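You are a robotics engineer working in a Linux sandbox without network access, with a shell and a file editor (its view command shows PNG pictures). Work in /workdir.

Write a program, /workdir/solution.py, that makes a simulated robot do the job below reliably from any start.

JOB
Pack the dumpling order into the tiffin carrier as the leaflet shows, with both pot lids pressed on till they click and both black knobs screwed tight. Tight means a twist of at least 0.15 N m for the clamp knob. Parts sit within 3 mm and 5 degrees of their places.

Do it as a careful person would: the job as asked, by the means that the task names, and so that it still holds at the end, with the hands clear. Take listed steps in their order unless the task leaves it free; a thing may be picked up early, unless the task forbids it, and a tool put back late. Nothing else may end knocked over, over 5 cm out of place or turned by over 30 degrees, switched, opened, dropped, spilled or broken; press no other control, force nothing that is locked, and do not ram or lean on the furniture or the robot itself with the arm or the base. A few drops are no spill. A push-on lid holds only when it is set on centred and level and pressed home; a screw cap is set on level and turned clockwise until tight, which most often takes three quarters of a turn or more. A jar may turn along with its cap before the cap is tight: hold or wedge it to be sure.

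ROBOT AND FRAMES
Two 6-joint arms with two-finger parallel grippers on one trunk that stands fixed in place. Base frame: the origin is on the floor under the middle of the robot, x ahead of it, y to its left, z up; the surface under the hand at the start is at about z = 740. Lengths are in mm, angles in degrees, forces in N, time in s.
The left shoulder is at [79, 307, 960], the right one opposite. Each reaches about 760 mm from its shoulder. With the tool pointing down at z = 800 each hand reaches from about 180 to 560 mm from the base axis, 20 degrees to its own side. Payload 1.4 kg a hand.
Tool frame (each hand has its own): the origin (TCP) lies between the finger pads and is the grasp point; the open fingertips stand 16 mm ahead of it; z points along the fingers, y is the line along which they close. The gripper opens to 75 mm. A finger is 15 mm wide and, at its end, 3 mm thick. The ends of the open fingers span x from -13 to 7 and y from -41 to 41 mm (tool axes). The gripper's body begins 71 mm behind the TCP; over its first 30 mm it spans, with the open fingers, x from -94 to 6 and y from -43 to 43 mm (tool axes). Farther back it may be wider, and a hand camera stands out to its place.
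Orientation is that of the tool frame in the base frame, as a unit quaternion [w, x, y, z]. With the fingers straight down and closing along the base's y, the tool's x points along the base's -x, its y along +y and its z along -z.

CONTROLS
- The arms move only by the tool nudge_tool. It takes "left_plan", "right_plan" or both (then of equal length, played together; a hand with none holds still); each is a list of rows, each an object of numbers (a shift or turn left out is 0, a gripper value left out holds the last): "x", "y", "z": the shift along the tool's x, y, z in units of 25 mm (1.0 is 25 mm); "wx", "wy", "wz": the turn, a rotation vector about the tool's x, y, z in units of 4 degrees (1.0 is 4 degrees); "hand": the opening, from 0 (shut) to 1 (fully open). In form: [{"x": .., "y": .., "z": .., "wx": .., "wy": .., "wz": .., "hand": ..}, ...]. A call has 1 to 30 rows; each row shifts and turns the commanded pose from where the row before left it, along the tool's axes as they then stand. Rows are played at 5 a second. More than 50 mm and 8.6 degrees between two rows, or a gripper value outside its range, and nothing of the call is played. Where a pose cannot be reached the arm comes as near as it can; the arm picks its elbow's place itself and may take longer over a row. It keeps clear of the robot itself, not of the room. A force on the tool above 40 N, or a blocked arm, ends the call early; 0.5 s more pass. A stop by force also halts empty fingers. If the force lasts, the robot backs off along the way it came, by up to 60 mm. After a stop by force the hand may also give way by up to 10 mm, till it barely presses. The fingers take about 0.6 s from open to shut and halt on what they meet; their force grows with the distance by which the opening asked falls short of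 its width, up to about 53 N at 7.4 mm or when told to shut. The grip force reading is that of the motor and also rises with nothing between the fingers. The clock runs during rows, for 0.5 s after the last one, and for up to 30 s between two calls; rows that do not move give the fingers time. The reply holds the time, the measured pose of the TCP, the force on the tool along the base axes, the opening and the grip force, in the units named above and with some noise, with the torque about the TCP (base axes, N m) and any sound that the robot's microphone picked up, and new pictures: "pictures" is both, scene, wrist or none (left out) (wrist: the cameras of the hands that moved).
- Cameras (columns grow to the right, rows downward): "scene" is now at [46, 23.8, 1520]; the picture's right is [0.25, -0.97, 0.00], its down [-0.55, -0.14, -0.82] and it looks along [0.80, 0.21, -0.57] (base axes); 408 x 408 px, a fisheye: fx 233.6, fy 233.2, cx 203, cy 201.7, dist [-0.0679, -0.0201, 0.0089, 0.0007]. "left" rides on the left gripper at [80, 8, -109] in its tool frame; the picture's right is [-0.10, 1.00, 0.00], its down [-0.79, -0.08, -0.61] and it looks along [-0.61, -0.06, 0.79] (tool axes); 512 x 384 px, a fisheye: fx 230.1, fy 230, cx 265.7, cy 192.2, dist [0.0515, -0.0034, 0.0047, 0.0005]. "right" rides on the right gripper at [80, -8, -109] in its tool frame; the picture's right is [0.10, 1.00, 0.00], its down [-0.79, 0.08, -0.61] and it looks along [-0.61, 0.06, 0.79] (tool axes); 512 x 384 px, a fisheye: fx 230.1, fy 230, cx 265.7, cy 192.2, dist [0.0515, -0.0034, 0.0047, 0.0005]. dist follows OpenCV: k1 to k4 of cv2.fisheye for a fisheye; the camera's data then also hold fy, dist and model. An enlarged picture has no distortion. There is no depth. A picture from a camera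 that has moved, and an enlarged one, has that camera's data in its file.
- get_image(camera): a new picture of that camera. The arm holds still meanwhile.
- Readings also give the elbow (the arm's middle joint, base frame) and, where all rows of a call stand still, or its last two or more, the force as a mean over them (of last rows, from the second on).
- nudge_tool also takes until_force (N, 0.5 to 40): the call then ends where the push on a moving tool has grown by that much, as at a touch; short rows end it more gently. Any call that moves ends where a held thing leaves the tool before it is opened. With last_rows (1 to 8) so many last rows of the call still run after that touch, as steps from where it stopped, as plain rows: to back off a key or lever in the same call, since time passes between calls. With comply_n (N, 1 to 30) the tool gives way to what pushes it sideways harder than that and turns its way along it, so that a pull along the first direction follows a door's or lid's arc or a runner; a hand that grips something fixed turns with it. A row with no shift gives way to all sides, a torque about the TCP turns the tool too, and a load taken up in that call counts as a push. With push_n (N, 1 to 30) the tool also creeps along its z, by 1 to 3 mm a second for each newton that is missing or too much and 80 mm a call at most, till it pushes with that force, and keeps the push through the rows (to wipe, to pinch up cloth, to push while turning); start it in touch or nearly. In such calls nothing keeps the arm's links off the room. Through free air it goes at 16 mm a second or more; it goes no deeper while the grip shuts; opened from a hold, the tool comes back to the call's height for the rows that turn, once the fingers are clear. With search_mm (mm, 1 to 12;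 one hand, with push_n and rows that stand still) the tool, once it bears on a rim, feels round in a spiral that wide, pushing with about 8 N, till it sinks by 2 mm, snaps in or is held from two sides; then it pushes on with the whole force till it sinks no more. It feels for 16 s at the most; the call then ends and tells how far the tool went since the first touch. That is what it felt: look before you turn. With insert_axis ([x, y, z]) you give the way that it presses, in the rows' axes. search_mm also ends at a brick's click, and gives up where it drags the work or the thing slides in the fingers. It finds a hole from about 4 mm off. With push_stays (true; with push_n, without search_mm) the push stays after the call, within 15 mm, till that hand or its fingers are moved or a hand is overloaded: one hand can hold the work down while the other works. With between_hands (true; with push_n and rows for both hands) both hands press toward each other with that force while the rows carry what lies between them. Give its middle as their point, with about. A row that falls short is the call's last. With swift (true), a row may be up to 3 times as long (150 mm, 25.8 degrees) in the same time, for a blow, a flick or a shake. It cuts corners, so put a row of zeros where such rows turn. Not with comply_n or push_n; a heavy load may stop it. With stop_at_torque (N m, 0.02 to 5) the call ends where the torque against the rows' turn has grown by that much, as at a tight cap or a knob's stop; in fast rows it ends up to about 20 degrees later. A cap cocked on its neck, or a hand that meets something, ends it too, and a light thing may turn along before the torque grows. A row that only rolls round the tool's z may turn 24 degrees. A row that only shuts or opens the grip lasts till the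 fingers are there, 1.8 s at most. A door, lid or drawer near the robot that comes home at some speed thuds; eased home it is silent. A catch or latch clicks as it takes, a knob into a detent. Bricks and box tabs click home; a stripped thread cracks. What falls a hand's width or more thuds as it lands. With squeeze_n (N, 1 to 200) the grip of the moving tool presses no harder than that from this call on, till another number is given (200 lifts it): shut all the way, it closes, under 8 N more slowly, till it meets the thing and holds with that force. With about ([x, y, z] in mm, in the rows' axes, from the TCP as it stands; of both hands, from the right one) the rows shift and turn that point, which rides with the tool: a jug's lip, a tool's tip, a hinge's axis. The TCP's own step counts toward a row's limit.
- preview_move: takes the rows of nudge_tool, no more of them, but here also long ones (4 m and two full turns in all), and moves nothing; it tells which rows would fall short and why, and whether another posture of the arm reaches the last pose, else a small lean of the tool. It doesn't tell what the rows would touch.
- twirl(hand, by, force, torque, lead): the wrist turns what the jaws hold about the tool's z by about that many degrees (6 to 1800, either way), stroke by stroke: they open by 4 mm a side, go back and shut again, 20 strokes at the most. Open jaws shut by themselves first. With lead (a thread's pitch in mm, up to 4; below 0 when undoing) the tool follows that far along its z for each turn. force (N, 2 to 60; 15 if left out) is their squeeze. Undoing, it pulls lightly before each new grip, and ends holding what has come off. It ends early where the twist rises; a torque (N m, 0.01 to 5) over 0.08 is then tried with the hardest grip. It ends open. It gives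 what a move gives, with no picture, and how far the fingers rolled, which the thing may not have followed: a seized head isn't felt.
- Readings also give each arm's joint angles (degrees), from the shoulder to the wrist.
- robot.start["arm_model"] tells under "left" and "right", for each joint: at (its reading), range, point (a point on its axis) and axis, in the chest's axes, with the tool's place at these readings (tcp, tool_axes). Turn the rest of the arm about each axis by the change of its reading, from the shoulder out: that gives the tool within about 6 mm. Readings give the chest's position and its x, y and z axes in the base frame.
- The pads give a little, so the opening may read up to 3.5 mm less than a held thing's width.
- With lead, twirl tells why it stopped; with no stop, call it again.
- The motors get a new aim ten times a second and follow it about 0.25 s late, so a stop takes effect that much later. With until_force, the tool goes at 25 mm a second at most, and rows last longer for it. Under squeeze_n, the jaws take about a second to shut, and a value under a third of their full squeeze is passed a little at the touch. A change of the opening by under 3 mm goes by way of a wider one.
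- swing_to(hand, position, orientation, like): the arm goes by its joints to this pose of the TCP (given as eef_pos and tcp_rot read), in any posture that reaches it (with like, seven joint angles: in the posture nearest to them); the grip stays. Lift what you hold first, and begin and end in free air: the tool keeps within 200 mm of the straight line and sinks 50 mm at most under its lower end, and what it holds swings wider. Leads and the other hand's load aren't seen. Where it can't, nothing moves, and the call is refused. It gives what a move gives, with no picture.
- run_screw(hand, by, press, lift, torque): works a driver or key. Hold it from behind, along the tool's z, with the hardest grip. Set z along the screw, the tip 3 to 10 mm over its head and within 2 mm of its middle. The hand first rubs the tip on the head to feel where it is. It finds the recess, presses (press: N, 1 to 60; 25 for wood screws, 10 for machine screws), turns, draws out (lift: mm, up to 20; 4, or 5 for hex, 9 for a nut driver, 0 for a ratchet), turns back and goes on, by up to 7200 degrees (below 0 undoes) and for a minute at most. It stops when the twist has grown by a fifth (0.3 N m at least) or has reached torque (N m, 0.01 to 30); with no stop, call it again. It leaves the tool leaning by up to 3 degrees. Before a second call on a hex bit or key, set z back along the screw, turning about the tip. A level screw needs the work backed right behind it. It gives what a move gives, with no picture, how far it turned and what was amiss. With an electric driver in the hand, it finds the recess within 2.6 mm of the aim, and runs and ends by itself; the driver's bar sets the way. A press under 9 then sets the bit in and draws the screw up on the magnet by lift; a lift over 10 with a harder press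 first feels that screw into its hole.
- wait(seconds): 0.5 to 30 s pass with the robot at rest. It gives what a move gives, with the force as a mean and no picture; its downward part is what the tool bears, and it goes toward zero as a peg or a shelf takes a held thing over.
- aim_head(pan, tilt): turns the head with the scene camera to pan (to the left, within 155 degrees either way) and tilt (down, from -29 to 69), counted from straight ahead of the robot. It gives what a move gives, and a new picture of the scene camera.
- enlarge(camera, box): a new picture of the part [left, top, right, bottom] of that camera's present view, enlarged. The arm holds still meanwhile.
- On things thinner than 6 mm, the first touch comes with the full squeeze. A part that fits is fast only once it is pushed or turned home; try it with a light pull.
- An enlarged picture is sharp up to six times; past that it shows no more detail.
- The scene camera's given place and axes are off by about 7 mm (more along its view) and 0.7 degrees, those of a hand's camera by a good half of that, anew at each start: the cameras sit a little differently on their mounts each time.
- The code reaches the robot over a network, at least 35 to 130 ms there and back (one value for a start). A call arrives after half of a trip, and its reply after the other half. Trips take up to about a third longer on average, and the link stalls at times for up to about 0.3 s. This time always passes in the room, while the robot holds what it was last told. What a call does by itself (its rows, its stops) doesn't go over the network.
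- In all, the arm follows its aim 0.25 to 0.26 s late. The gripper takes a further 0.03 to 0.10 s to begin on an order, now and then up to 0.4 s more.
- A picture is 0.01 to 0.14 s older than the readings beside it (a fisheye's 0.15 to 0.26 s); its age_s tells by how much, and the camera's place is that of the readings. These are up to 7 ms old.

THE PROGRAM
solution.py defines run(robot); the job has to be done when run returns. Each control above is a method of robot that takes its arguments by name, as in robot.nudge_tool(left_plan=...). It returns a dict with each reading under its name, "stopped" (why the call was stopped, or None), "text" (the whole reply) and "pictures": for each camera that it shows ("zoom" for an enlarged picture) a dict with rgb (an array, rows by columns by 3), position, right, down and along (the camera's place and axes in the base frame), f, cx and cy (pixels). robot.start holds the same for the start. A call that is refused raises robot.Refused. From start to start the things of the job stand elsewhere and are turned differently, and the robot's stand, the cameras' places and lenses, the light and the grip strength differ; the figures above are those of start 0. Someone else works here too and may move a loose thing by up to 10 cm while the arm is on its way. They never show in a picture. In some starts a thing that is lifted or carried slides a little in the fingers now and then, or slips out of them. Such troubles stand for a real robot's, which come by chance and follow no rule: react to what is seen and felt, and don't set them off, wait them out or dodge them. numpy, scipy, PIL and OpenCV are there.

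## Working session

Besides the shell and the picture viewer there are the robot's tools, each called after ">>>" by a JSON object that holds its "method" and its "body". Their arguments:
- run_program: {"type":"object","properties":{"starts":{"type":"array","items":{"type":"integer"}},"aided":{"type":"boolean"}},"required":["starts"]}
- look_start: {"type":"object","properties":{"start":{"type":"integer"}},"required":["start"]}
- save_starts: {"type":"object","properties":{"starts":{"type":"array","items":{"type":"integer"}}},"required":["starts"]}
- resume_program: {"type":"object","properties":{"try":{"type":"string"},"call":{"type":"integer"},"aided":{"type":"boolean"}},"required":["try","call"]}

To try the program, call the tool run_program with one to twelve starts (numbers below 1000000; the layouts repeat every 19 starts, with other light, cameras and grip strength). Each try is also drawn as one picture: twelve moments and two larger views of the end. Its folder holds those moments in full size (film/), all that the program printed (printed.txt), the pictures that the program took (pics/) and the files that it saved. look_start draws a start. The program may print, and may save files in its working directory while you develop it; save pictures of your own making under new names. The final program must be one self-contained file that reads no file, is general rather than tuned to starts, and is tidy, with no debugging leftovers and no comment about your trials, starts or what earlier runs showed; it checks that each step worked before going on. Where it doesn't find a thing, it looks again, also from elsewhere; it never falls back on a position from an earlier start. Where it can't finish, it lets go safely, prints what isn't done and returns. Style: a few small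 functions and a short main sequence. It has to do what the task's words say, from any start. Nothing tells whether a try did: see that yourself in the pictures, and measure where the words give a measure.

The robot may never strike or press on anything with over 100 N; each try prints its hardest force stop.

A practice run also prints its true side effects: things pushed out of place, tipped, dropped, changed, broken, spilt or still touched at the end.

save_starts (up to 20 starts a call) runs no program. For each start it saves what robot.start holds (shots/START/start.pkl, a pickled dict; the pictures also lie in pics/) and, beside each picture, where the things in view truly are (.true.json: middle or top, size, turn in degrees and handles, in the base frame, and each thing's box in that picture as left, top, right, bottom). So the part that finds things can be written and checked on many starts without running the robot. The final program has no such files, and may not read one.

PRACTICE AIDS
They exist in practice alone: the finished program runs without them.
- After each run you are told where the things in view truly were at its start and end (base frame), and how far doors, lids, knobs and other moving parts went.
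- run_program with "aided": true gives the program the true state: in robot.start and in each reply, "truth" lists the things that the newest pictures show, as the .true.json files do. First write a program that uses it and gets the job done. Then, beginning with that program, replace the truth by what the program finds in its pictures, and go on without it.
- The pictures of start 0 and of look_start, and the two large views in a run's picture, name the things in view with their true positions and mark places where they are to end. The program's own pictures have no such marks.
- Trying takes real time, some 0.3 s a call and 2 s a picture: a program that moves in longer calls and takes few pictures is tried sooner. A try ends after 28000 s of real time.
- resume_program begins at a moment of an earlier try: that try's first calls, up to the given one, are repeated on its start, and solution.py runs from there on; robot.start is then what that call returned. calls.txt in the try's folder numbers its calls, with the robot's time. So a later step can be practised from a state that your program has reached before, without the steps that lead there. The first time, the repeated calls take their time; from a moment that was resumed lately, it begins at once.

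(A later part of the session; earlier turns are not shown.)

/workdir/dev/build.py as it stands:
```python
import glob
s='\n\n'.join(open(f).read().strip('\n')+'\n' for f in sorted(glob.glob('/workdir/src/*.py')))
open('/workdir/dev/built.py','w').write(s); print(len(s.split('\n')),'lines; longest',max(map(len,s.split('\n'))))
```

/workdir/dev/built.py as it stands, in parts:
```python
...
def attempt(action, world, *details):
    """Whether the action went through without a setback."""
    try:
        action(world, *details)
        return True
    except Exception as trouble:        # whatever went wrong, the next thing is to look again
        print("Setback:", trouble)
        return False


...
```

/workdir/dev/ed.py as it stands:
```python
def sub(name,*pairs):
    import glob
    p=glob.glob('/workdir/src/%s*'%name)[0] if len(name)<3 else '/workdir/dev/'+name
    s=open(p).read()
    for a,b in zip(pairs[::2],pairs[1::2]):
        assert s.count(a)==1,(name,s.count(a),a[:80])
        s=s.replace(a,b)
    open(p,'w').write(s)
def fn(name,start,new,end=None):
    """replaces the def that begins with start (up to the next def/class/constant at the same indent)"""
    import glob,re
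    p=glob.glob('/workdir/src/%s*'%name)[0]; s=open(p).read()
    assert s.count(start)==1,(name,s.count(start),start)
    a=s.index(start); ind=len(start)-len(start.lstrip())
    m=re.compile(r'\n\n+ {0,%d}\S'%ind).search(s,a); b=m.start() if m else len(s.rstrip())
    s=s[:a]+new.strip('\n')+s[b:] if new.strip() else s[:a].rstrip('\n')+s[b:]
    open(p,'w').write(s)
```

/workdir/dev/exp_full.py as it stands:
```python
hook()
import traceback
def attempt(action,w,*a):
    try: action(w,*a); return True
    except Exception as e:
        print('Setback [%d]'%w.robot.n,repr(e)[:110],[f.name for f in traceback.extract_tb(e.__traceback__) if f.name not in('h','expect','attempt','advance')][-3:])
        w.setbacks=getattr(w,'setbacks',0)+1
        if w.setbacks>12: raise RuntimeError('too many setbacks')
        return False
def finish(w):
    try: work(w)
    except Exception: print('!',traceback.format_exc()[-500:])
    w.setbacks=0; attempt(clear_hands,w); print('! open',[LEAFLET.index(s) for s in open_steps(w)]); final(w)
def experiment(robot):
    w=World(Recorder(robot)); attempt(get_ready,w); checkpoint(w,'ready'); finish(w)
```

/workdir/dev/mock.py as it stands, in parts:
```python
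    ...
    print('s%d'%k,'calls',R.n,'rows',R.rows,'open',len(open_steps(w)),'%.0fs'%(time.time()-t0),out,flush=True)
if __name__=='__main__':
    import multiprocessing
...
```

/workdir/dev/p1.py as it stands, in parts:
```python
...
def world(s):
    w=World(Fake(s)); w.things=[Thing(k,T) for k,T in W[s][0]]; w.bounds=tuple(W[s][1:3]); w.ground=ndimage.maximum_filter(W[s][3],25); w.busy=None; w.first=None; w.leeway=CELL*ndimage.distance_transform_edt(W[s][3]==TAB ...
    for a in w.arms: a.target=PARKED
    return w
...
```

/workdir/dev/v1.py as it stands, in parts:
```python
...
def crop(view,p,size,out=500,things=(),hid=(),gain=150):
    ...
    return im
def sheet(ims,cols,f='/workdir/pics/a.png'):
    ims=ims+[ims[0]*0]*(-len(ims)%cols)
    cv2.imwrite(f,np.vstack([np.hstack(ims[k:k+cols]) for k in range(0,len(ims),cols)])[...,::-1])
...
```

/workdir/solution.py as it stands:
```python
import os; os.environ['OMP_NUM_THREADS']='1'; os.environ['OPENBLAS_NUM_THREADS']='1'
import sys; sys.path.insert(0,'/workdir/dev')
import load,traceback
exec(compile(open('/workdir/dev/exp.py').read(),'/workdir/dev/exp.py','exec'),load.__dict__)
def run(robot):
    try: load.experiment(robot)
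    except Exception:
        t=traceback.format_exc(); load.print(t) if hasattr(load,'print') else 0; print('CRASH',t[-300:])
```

```bash
cd /workdir/dev; python3 - <<'E'
from ed import *
sub('i','''        print("Setback:", trouble)
''','''        print("%s after %d steps: %s" % (type(trouble).__name__, len(world.packed), trouble))
''')
E
python3 build.py; cp built.py ../solution.py; cp built.py pure_v1.py; cp exp_full.py exp.py; cd ..; python3 -m pyflakes solution.py 2>&1 | head; python3 -c "import solution; print(len(solution.LEAFLET))"
```

```text
1967 lines; longest 131
python3.13: No module named pyflakes
22
```

>>> {"method": "run_program", "body": {"starts": [131,132,115,117]}}

```text
start 131: the program ran to its end; ended at 1733 s after 1027 calls; force stops 0; side effects: none; picture: runs/038_start131/film.png
truly, at the start (base frame, mm): carrier frame middle [534.0, 16.0, 815.0], turned -99.0 degrees; parcel tin middle [595.0, 305.0, 758.0], turned -91.0 degrees; steamed leaf parcel middle [362.0, 462.0, 748.0], turned -40.0 degrees; steamed leaf parcel middle [364.0, 320.0, 748.0], turned -11.0 degrees; steamed leaf parcel middle [550.0, 473.0, 748.0], turned -173.0 degrees; parcel tin middle [443.0, -224.0, 758.0], turned -91.0 degrees; steamed leaf parcel middle [348.0, 201.0, 748.0], turned 0.0 degrees; steamed leaf parcel middle [342.0, 265.0, 748.0], turned 2.0 degrees; steamed leaf parcel middle [423.0, 100.0, 748.0], turned 77.0 degrees; sauce tin middle [470.0, 266.0, 758.0], turned -91.0 degrees; sauce pot middle [360.0, 86.0, 751.0], turned -151.0 degrees; sauce pot middle [331.0, -16.0, 751.0], turned 98.0 degrees; chilli dish middle [376.0, -395.0, 750.0], turned 134.0 degrees; tin cover middle [672.0, -300.0, 747.0],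 turned 80.0 degrees; carrying handle middle [625.0, 14.0, 762.0], turned 85.0 degrees; sauce pot lid middle [342.0, -146.0, 745.0], turned 80.0 degrees
truly, at the end (base frame, mm): carrier frame middle [430.0, 14.0, 815.0], turned -94.0 degrees; parcel tin middle [431.0, 13.0, 765.0], turned -94.0 degrees; parcel tin middle [430.0, 14.0, 801.0], turned -94.0 degrees; sauce tin middle [430.0, 14.0, 837.0], turned 86.0 degrees; tin cover middle [430.0, 15.0, 862.0], turned 86.0 degrees; carrying handle middle [431.0, 14.0, 891.0], turned 85.0 degrees; clamp knob middle [423.0, -82.0, 881.0], turned -107.0 degrees; clamp knob middle [437.0, 110.0, 881.0], turned -151.0 degrees
Setback after 0 steps: the parcel is not where it was

start 132: the program ran to its end; ended at 1946 s after 1157 calls; force stops 0; side effects: none; picture: runs/038_start132/film.png
truly, at the start (base frame, mm): carrier frame middle [651.0, 129.0, 815.0], turned -93.0 degrees; parcel tin middle [742.0, 380.0, 758.0], turned -88.0 degrees; steamed leaf parcel middle [494.0, 505.0, 748.0], turned 93.0 degrees; steamed leaf parcel middle [491.0, 439.0, 748.0], turned 0.0 degrees; steamed leaf parcel middle [486.0, 387.0, 748.0], turned -172.0 degrees; parcel tin middle [634.0, -121.0, 758.0], turned -90.0 degrees; steamed leaf parcel middle [560.0, 575.0, 748.0], turned 70.0 degrees; steamed leaf parcel middle [501.0, 292.0, 748.0], turned 1.0 degrees; steamed leaf parcel middle [557.0, 200.0, 748.0], turned -102.0 degrees; sauce tin middle [617.0, 361.0, 758.0], turned -82.0 degrees; sauce pot middle [561.0, 89.0, 751.0], turned -22.0 degrees; sauce pot middle [498.0, -21.0, 751.0], turned 117.0 degrees; chilli dish middle [562.0, -294.0, 750.0], turned -58.0 degrees; tin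 cover middle [763.0, -151.0, 747.0], turned -87.0 degrees; carrying handle middle [747.0, 144.0, 762.0], turned -75.0 degrees; sauce pot lid middle [524.0, -126.0, 745.0], turned 87.0 degrees
truly, at the end (base frame, mm): carrier frame middle [461.0, 36.0, 815.0], turned -89.0 degrees; parcel tin middle [461.0, 35.0, 765.0], turned -89.0 degrees; parcel tin middle [461.0, 37.0, 801.0], turned -89.0 degrees; sauce tin middle [462.0, 37.0, 837.0], turned -89.0 degrees; tin cover middle [461.0, 37.0, 862.0], turned -89.0 degrees; carrying handle middle [461.0, 37.0, 891.0], turned -89.0 degrees; clamp knob middle [459.0, 132.0, 881.0], turned 133.0 degrees

start 115: the program ran to its end; ended at 2027 s after 1221 calls; force stops 0; side effects: none; picture: runs/038_start115/film.png
truly, at the start (base frame, mm): carrier frame middle [623.0, 69.0, 815.0], turned -82.0 degrees; parcel tin middle [692.0, 313.0, 758.0], turned -89.0 degrees; steamed leaf parcel middle [431.0, 426.0, 748.0], turned 8.0 degrees; steamed leaf parcel middle [418.0, 500.0, 748.0], turned 44.0 degrees; steamed leaf parcel middle [551.0, 500.0, 748.0], turned -103.0 degrees; parcel tin middle [572.0, -168.0, 758.0], turned -89.0 degrees; steamed leaf parcel middle [453.0, 343.0, 748.0], turned 154.0 degrees; steamed leaf parcel middle [438.0, 255.0, 748.0], turned -179.0 degrees; steamed leaf parcel middle [441.0, 131.0, 748.0], turned 26.0 degrees; sauce tin middle [566.0, 332.0, 758.0], turned -99.0 degrees; sauce pot middle [456.0, 34.0, 751.0], turned -72.0 degrees; sauce pot middle [432.0, -40.0, 751.0], turned -13.0 degrees; chilli dish middle [453.0, -220.0, 750.0], turned 103.0 degrees; tin cover middle [683.0, -200.0, 747.0], turned -89.0 degrees; carrying handle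 middle [723.0, 87.0, 762.0], turned -90.0 degrees; sauce pot lid middle [440.0, -119.0, 745.0], turned -22.0 degrees
truly, at the end (base frame, mm): carrier frame middle [411.0, 1.0, 815.0], turned -93.0 degrees; parcel tin middle [411.0, 0.0, 765.0], turned -93.0 degrees; parcel tin middle [411.0, 0.0, 801.0], turned -93.0 degrees; sauce tin middle [411.0, 0.0, 837.0], turned -93.0 degrees; tin cover middle [411.0, 1.0, 862.0], turned -93.0 degrees; carrying handle middle [411.0, 1.0, 891.0], turned -93.0 degrees; clamp knob middle [416.0, 96.0, 881.0], turned 53.0 degrees; clamp knob middle [405.0, -95.0, 881.0], turned 126.0 degrees
Setback after 0 steps: the hand can't get to the frame
Setback after 0 steps: the blue tin is not where it was
Setback after 14 steps: the fingers missed the cover

start 117: the program ran to its end; ended at 1770 s after 1015 calls; force stops 0; side effects: none; picture: runs/038_start117/film.png
truly, at the start (base frame, mm): carrier frame middle [613.0, 121.0, 815.0], turned -97.0 degrees; parcel tin middle [704.0, 391.0, 758.0], turned -93.0 degrees; steamed leaf parcel middle [488.0, 567.0, 748.0], turned -17.0 degrees; steamed leaf parcel middle [568.0, 334.0, 748.0], turned 72.0 degrees; steamed leaf parcel middle [457.0, 443.0, 748.0], turned 159.0 degrees; parcel tin middle [570.0, -110.0, 758.0], turned -90.0 degrees; steamed leaf parcel middle [442.0, 306.0, 748.0], turned -38.0 degrees; steamed leaf parcel middle [508.0, 226.0, 748.0], turned 17.0 degrees; steamed leaf parcel middle [431.0, 146.0, 748.0], turned -28.0 degrees; sauce tin middle [587.0, 501.0, 758.0], turned -91.0 degrees; sauce pot middle [491.0, 58.0, 751.0], turned -176.0 degrees; sauce pot middle [419.0, 38.0, 751.0], turned -117.0 degrees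; chilli dish middle [450.0, -287.0, 750.0], turned -86.0 degrees; tin cover middle [756.0, -165.0, 747.0], turned -3.0 degrees; carrying handle middle [744.0, 82.0, 762.0], turned -88.0 degrees; sauce pot lid middle [515.0, 144.0, 745.0], turned -92.0 degrees
truly, at the end (base frame, mm): carrier frame middle [419.0, -4.0, 815.0], turned -92.0 degrees; parcel tin middle [420.0, -3.0, 765.0], turned 88.0 degrees; steamed leaf parcel middle [418.0, -6.0, 795.0], turned -1.0 degrees; parcel tin middle [419.0, -5.0, 801.0], turned -92.0 degrees; steamed leaf parcel middle [420.0, 46.0, 795.0], turned -2.0 degrees; sauce tin middle [419.0, -5.0, 837.0], turned 88.0 degrees; tin cover middle [419.0, -4.0, 862.0], turned 88.0 degrees; carrying handle middle [420.0, -5.0, 891.0], turned -92.0 degrees; clamp knob middle [417.0, -100.0, 881.0], turned 86.0 degrees; clamp knob middle [422.0, 92.0, 881.0], turned 38.0 degrees
```

View /workdir/runs/038_start132/film.png

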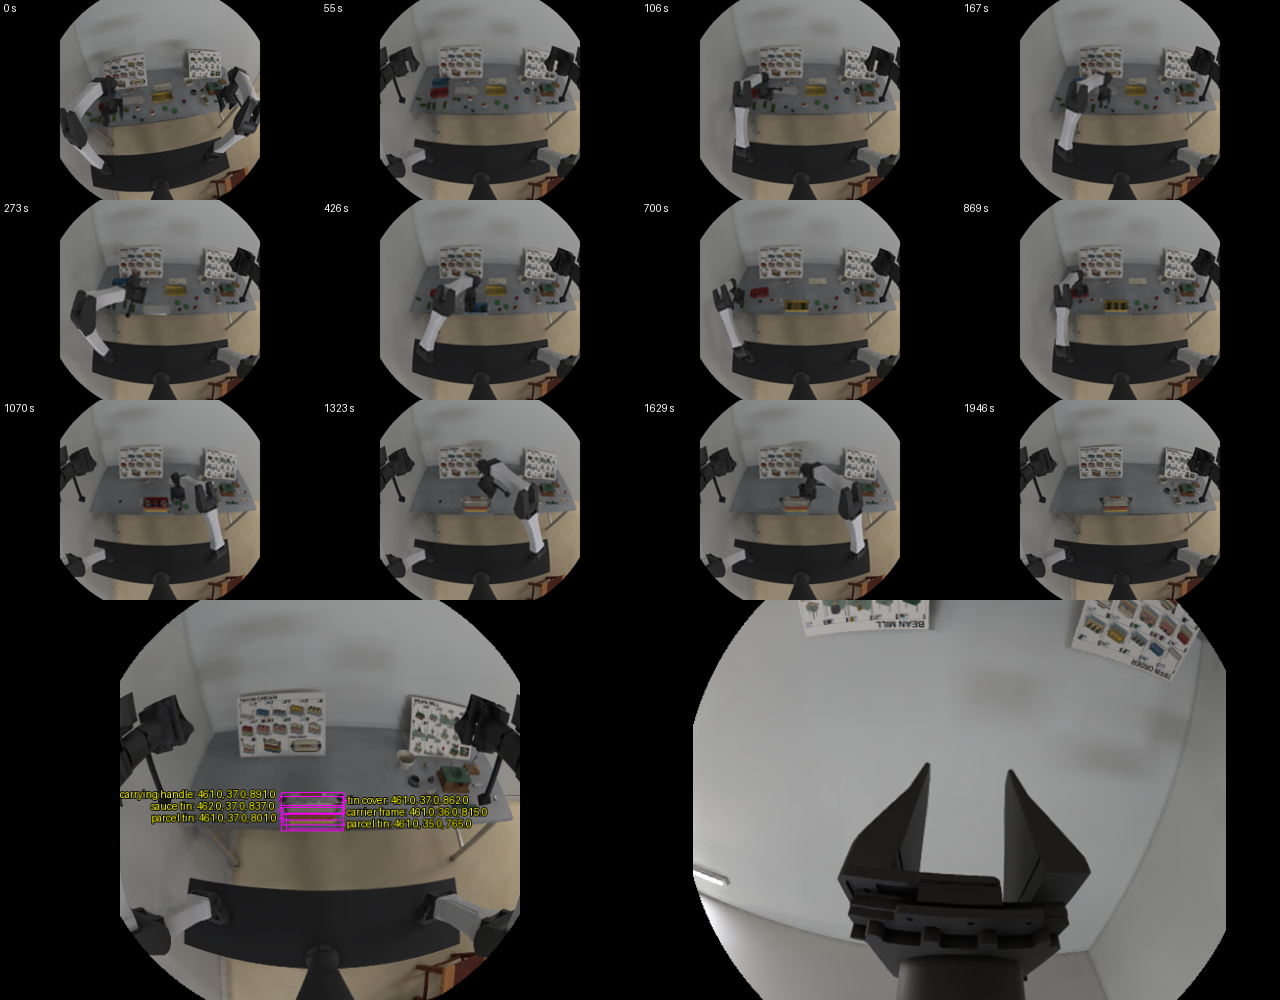

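```bash
cd /workdir; for s in 131 132 115 117; do ls runs/038_start$s runs/038_start$s/film | tr '\n' ' '; echo; ls runs/038_start$s/pics | wc -l; done; ls runs/038_start132/pics | tail -12; tail -3 runs/038_start132/calls.txt; cat runs/038_start132/pics/$(ls runs/038_start132/pics | grep json | tail -1) | head -c 700
```

```text
runs/038_start131: calls.txt film film.png pics printed.txt solution.py  runs/038_start131/film: 00_0s.png 01_52s.png 02_102s.png 03_174s.png 04_278s.png 05_392s.png 06_614s.png 07_799s.png 08_1001s.png 09_1239s.png 10_1448s.png 11_1733s.png 
682
runs/038_start132: calls.txt film film.png pics printed.txt solution.py  runs/038_start132/film: 00_0s.png 01_55s.png 02_106s.png 03_167s.png 04_273s.png 05_426s.png 06_700s.png 07_869s.png 08_1070s.png 09_1323s.png 10_1629s.png 11_1946s.png 
784
runs/038_start115: calls.txt film film.png pics printed.txt solution.py  runs/038_start115/film: 00_0s.png 01_54s.png 02_106s.png 03_178s.png 04_281s.png 05_440s.png 06_725s.png 07_897s.png 08_1104s.png 09_1361s.png 10_1676s.png 11_2027s.png 
806
runs/038_start117: calls.txt film film.png pics printed.txt solution.py  runs/038_start117/film: 00_0s.png 01_47s.png 02_98s.png 03_162s.png 04_263s.png 05_408s.png 06_633s.png 07_783s.png 08_972s.png 09_1203s.png 10_1486s.png 11_1770s.png 
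664
967_left.json
967_left.png
975_left.json
975_left.png
980_left.json
980_left.png
987_left.json
987_left.png
994_left.json
994_left.png
999_left.json
999_left.png
1155 1939.7 s nudge_tool
1156 1944.9 s nudge_tool
1157 1945.7 s swing_to
{"position": [387.7, 63.1, 998.0], "right": [-0.7043, 0.7096, -0.0185], "down": [0.4829, 0.498, 0.7202], "along": [0.5203, 0.4983, -0.6935], "f": 230.1, "cx": 265.7, "cy": 192.2, "fy": 230.0, "dist": [0.0515, -0.0034, 0.0047, 0.0005], "model": "fisheye", "age_s": 0.195}
```

```bash
cd /workdir/dev; cat > vs.py <<'E'
"""check sheet of pure runs: last wrist close-up of each packed thing, last scene close-up, last picture of each hand"""
import sys,glob,json,cv2,numpy as np,os
def pics(run):
    out=[]
    for f in glob.glob(f'/workdir/runs/{run}/pics/*.png'):
        n,name=os.path.basename(f)[:-4].split('_',1)
        try: j=json.load(open(f[:-4]+'.json'))
        except Exception: continue
        out.append((int(n),name,j,f))
    return sorted(out,key=lambda p:p[0])
def tile(p,crop=None,s=256):
    im=cv2.imread(p[3])
    if crop: im=im[crop[1]:crop[3],crop[0]:crop[2]]
    im=cv2.resize(im,(s,s),interpolation=cv2.INTER_AREA); im=np.uint8(np.clip(im*(235/np.percentile(im,99)),0,255))
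    cv2.putText(im,str(p[0]),(3,14),0,.5,(0,255,255),1); return im
if __name__=='__main__':
    rows=[]
    for run in sys.argv[1:]:
        P=pics(run); sc=[p for p in P if p[1]=='zoom' and p[2]['position'][2]>1400]
        # scene close-ups just before each tier is covered: by the colour of the top tin
        def share(p,h0,h1):
            im=cv2.imread(p[3]); h,w=im.shape[:2]; hsv=cv2.cvtColor(im[h//4:3*h//4,w//6:5*w//6],cv2.COLOR_BGR2HSV)
            return (((hsv[...,0]-h0)%180<h1-h0)&(hsv[...,1]>90)&(hsv[...,2]>30)).mean()
        # look_down: a hand picture, one wrist zoom and one scene zoom, with the camera looking steeply at the stack
        by={p[0]:p for p in P}; L=[]
        for p in sc:
            a,b,c=by.get(p[0]-1),by.get(p[0]-2),by.get(p[0]-3)
            if a and b and a[1]=='zoom' and a[2]['position'][2]<1400 and b[1] in('left','right'):
                L.append(a)
        def mm(a):
            pos,al=np.array(a[2]['position']),np.array(a[2]['along']); return al[2]
        L=[a for a in L if mm(a)<-.93]
        t=[tile(a,s=150) for a in L[:12]]; t+=[np.zeros((150,150,3),np.uint8)]*(12-len(t))
        last=[[p for p in P if p[1]==s][-1] for s in('left','right')]
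        big=[tile(p,(126,40,406,320),300) for p in last]+[tile(sc[-1],s=300)]
        rows.append(np.hstack([np.vstack([np.hstack(t[:6]),np.hstack(t[6:])])]+big)); print(run,[a[0] for a in L])
    cv2.imwrite('/workdir/pics/a.png',np.vstack(rows))
E
python3 vs.py 038_start131 038_start132 038_start115 038_start117
```

```text
038_start131 [428]
038_start132 [258, 273]
038_start115 [509]
038_start117 [400]
```

View /workdir/pics/a.png

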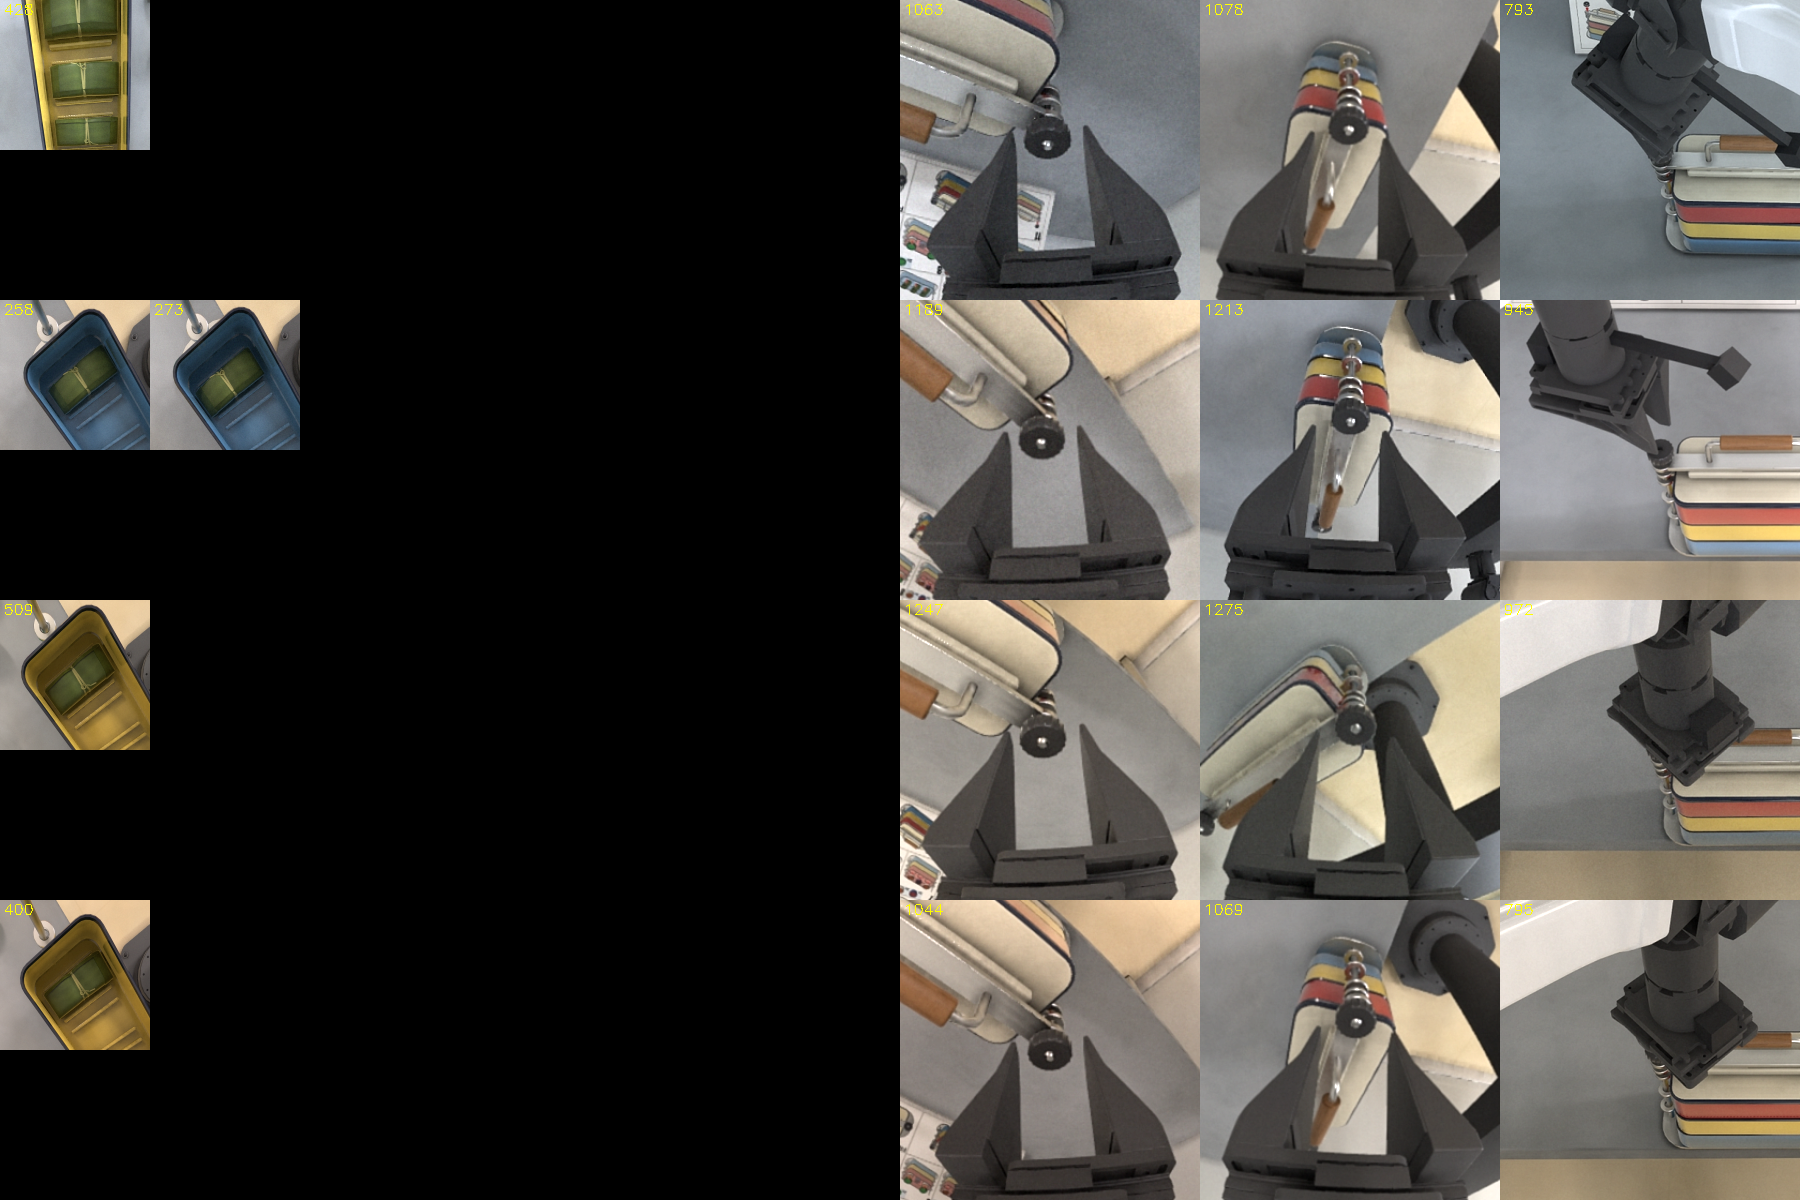

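```bash
cd /workdir/dev; python3 - <<'E'
from vs import *
P=pics('038_start131')
by={p[0]:p for p in P}
for p in P:
    if p[1]=='zoom' and p[2]['position'][2]>1400:
        a,b=by.get(p[0]-1),by.get(p[0]-2)
        if a and b and a[1]=='zoom' and a[2]['position'][2]<1400 and b[1] in('left','right'):
            im=cv2.imread(a[3]); print(a[0],'%.2f'%a[2]['along'][2],int(a[2]['position'][2]),int(a[2]['f']),im.shape[0],end=' | ')
E
```

```text
175 -0.61 917 246 512 | 211 -0.78 926 496 512 | 242 -0.89 929 498 512 | 257 -0.89 927 483 512 | 286 -0.89 938 508 512 | 333 -0.54 935 171 512 | 359 -0.86 981 559 512 | 395 -0.87 964 510 512 | 428 -0.93 973 562 512 | 445 -0.93 971 558 512 | 462 -0.93 970 552 512 | 507 -0.74 988 166 512 | 535 -0.88 999 497 512 | 561 -0.87 1021 555 512 | 586 -0.81 1006 508 512 | 608 -0.54 946 985 512 | 631 -0.80 980 964 512 | 636 -0.80 981 956 512 | 699 -0.25 942 234 512 | 736 -0.33 988 236 512 | 755 -0.77 1021 961 512 | 759 -0.78 1005 1029 512 | 766 -0.78 1039 1001 512 | 782 -0.39 973 977 512 | 786 -0.40 958 1007 512 | 792 -0.43 987 999 512 | 
```

```bash
cd /workdir/dev; cat > vs2.py <<'E'
"""the last close-up from above of each of the nine things set into tins, and of the two lids"""
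from vs import *
rows=[]
for run in sys.argv[1:]:
    P=pics(run); by={p[0]:p for p in P}; L=[]; lids=[]
    for p in P:
        if p[1]=='zoom' and p[2]['position'][2]>1400:
            a,b=by.get(p[0]-1),by.get(p[0]-2)
            if a and b and a[1]=='zoom' and a[2]['position'][2]<1400 and b[1] in('left','right') and 380<a[2]['f']<720 and a[2]['along'][2]<-.7:
                if L and a[0]-L[-1][0]<20: L[-1]=a
                else: L.append(a)
    after=[p for p in P if p[0]>L[-1][0] and p[1]=='zoom' and p[2]['position'][2]>1400]
    def green(p):
        im=cv2.imread(p[3]); h,w=im.shape[:2]; hsv=cv2.cvtColor(im[h//4:3*h//4,w//8:7*w//8],cv2.COLOR_BGR2HSV)
        return ((abs(hsv[...,0]-67.)<12)&(hsv[...,1]>70)).mean()
    t=[tile(a,s=190) for a in L[:10]]; t+=[np.zeros((190,190,3),np.uint8)]*(9-len(t)); print(run,[a[0] for a in L])
    rows.append(np.hstack(t[:9]+[tile(max(after,key=green),s=190)]))
cv2.imwrite('/workdir/pics/a.png',np.vstack(rows))
E
python3 vs2.py 038_start131 038_start132 038_start115 038_start117
```

```text
038_start131 [211, 257, 286, 359, 395, 462, 535, 561, 586]
038_start132 [273, 300, 340, 423, 449, 567, 643, 666, 699]
038_start115 [337, 363, 398, 509, 553, 582, 645, 669, 700]
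038_start117 [262, 301, 329, 400, 422, 455, 523, 553, 577]
```

View /workdir/pics/a.png

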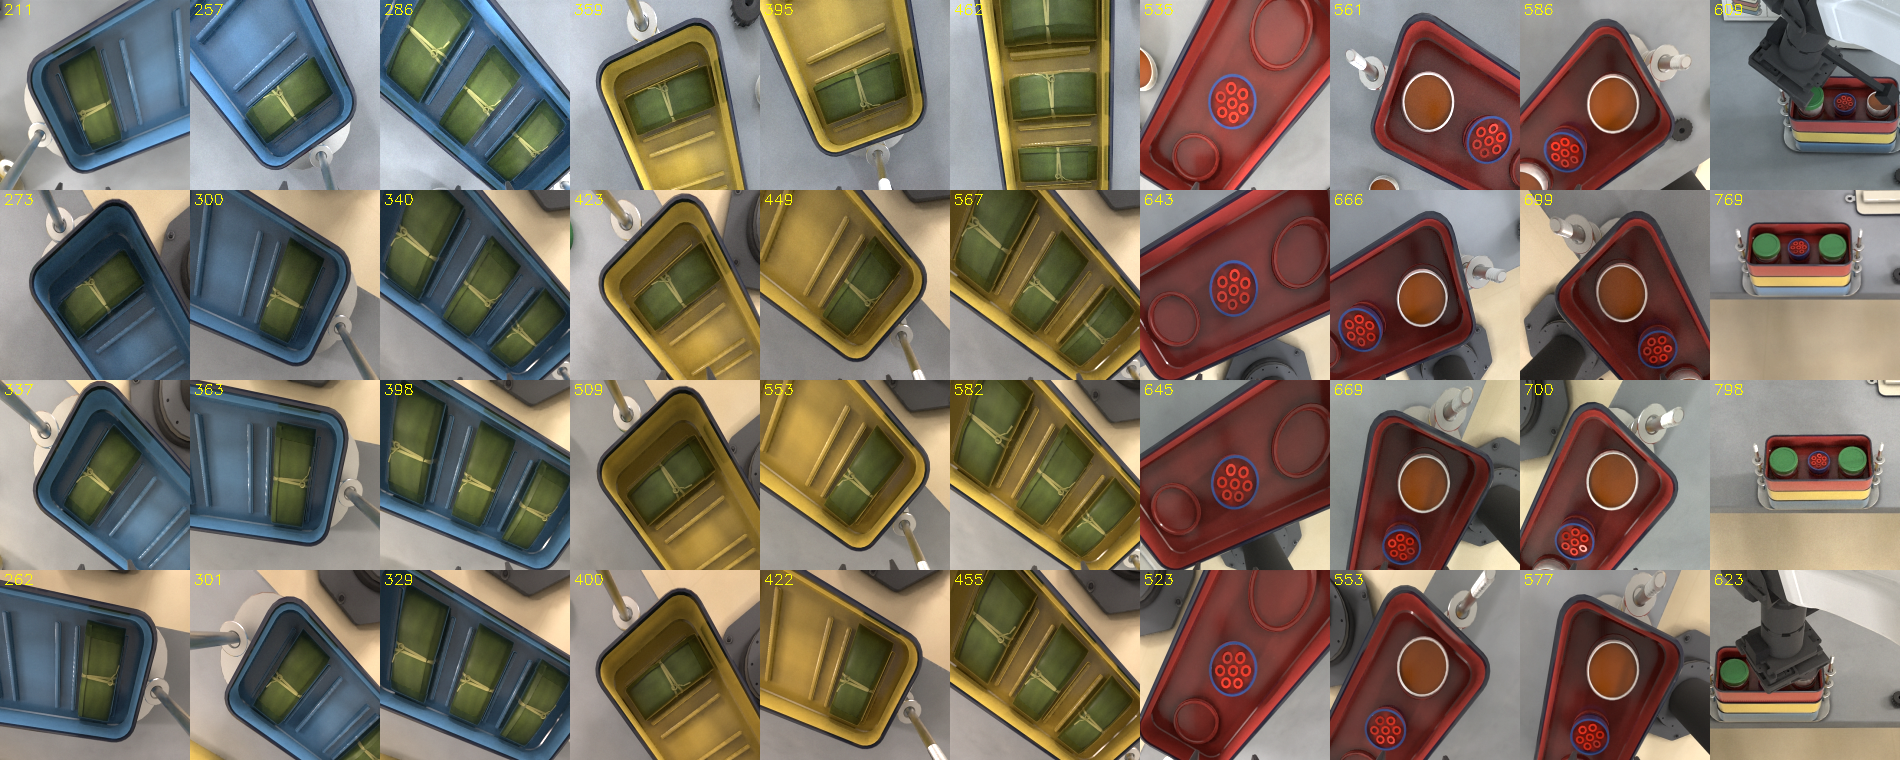

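```bash
cd /workdir/dev; cat > vs3.py <<'E'
"""RUN from to [filter: w wrist pictures, z wrist zooms, s scene zooms] [size]"""
from vs import *
run,a,b,flt=sys.argv[1],int(sys.argv[2]),int(sys.argv[3]),sys.argv[4]; s=int(sys.argv[5]) if len(sys.argv)>5 else 300
kind=lambda p:'w' if p[1]!='zoom' else 's' if p[2]['position'][2]>1400 else 'z'
P=[p for p in pics(run) if a<=p[0]<=b and kind(p) in flt]
t=[tile(p,(76,0,460,384) if kind(p)=='w' else None,s) for p in P]; c=1800//s; t+=[np.zeros((s,s,3),np.uint8)]*(-len(t)%c)
cv2.imwrite('/workdir/pics/a.png',np.vstack([np.hstack(t[i:i+c]) for i in range(0,len(t),c)])); print(len(P))
E
python3 vs3.py 038_start132 450 570 z 300
```

```text
5
```

View /workdir/pics/a.png

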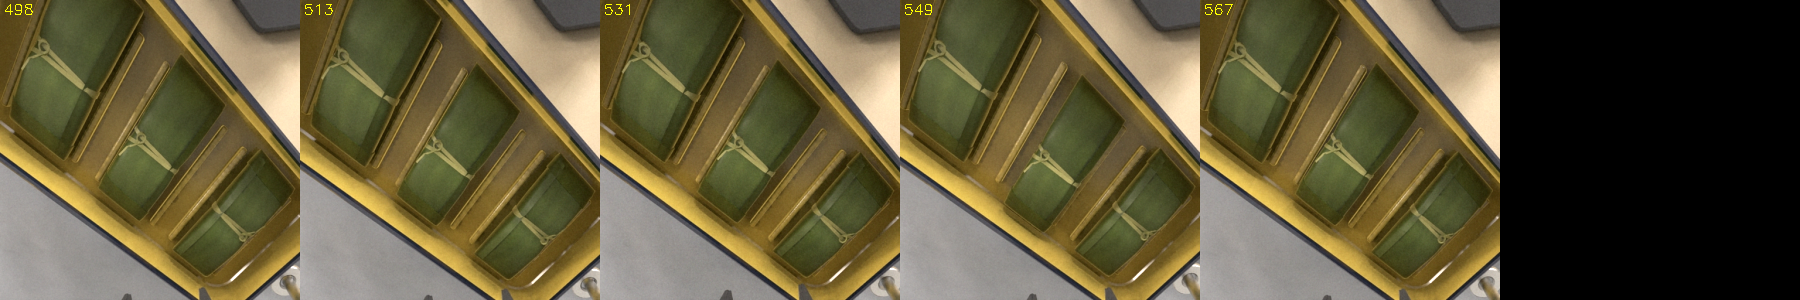

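```bash
cd /workdir/dev; python3 vs3.py 038_start115 765 825 w 300; cp ../pics/a.png ../pics/b.png; python3 vs3.py 038_start115 60 215 w 200
```

```text
10
31
```

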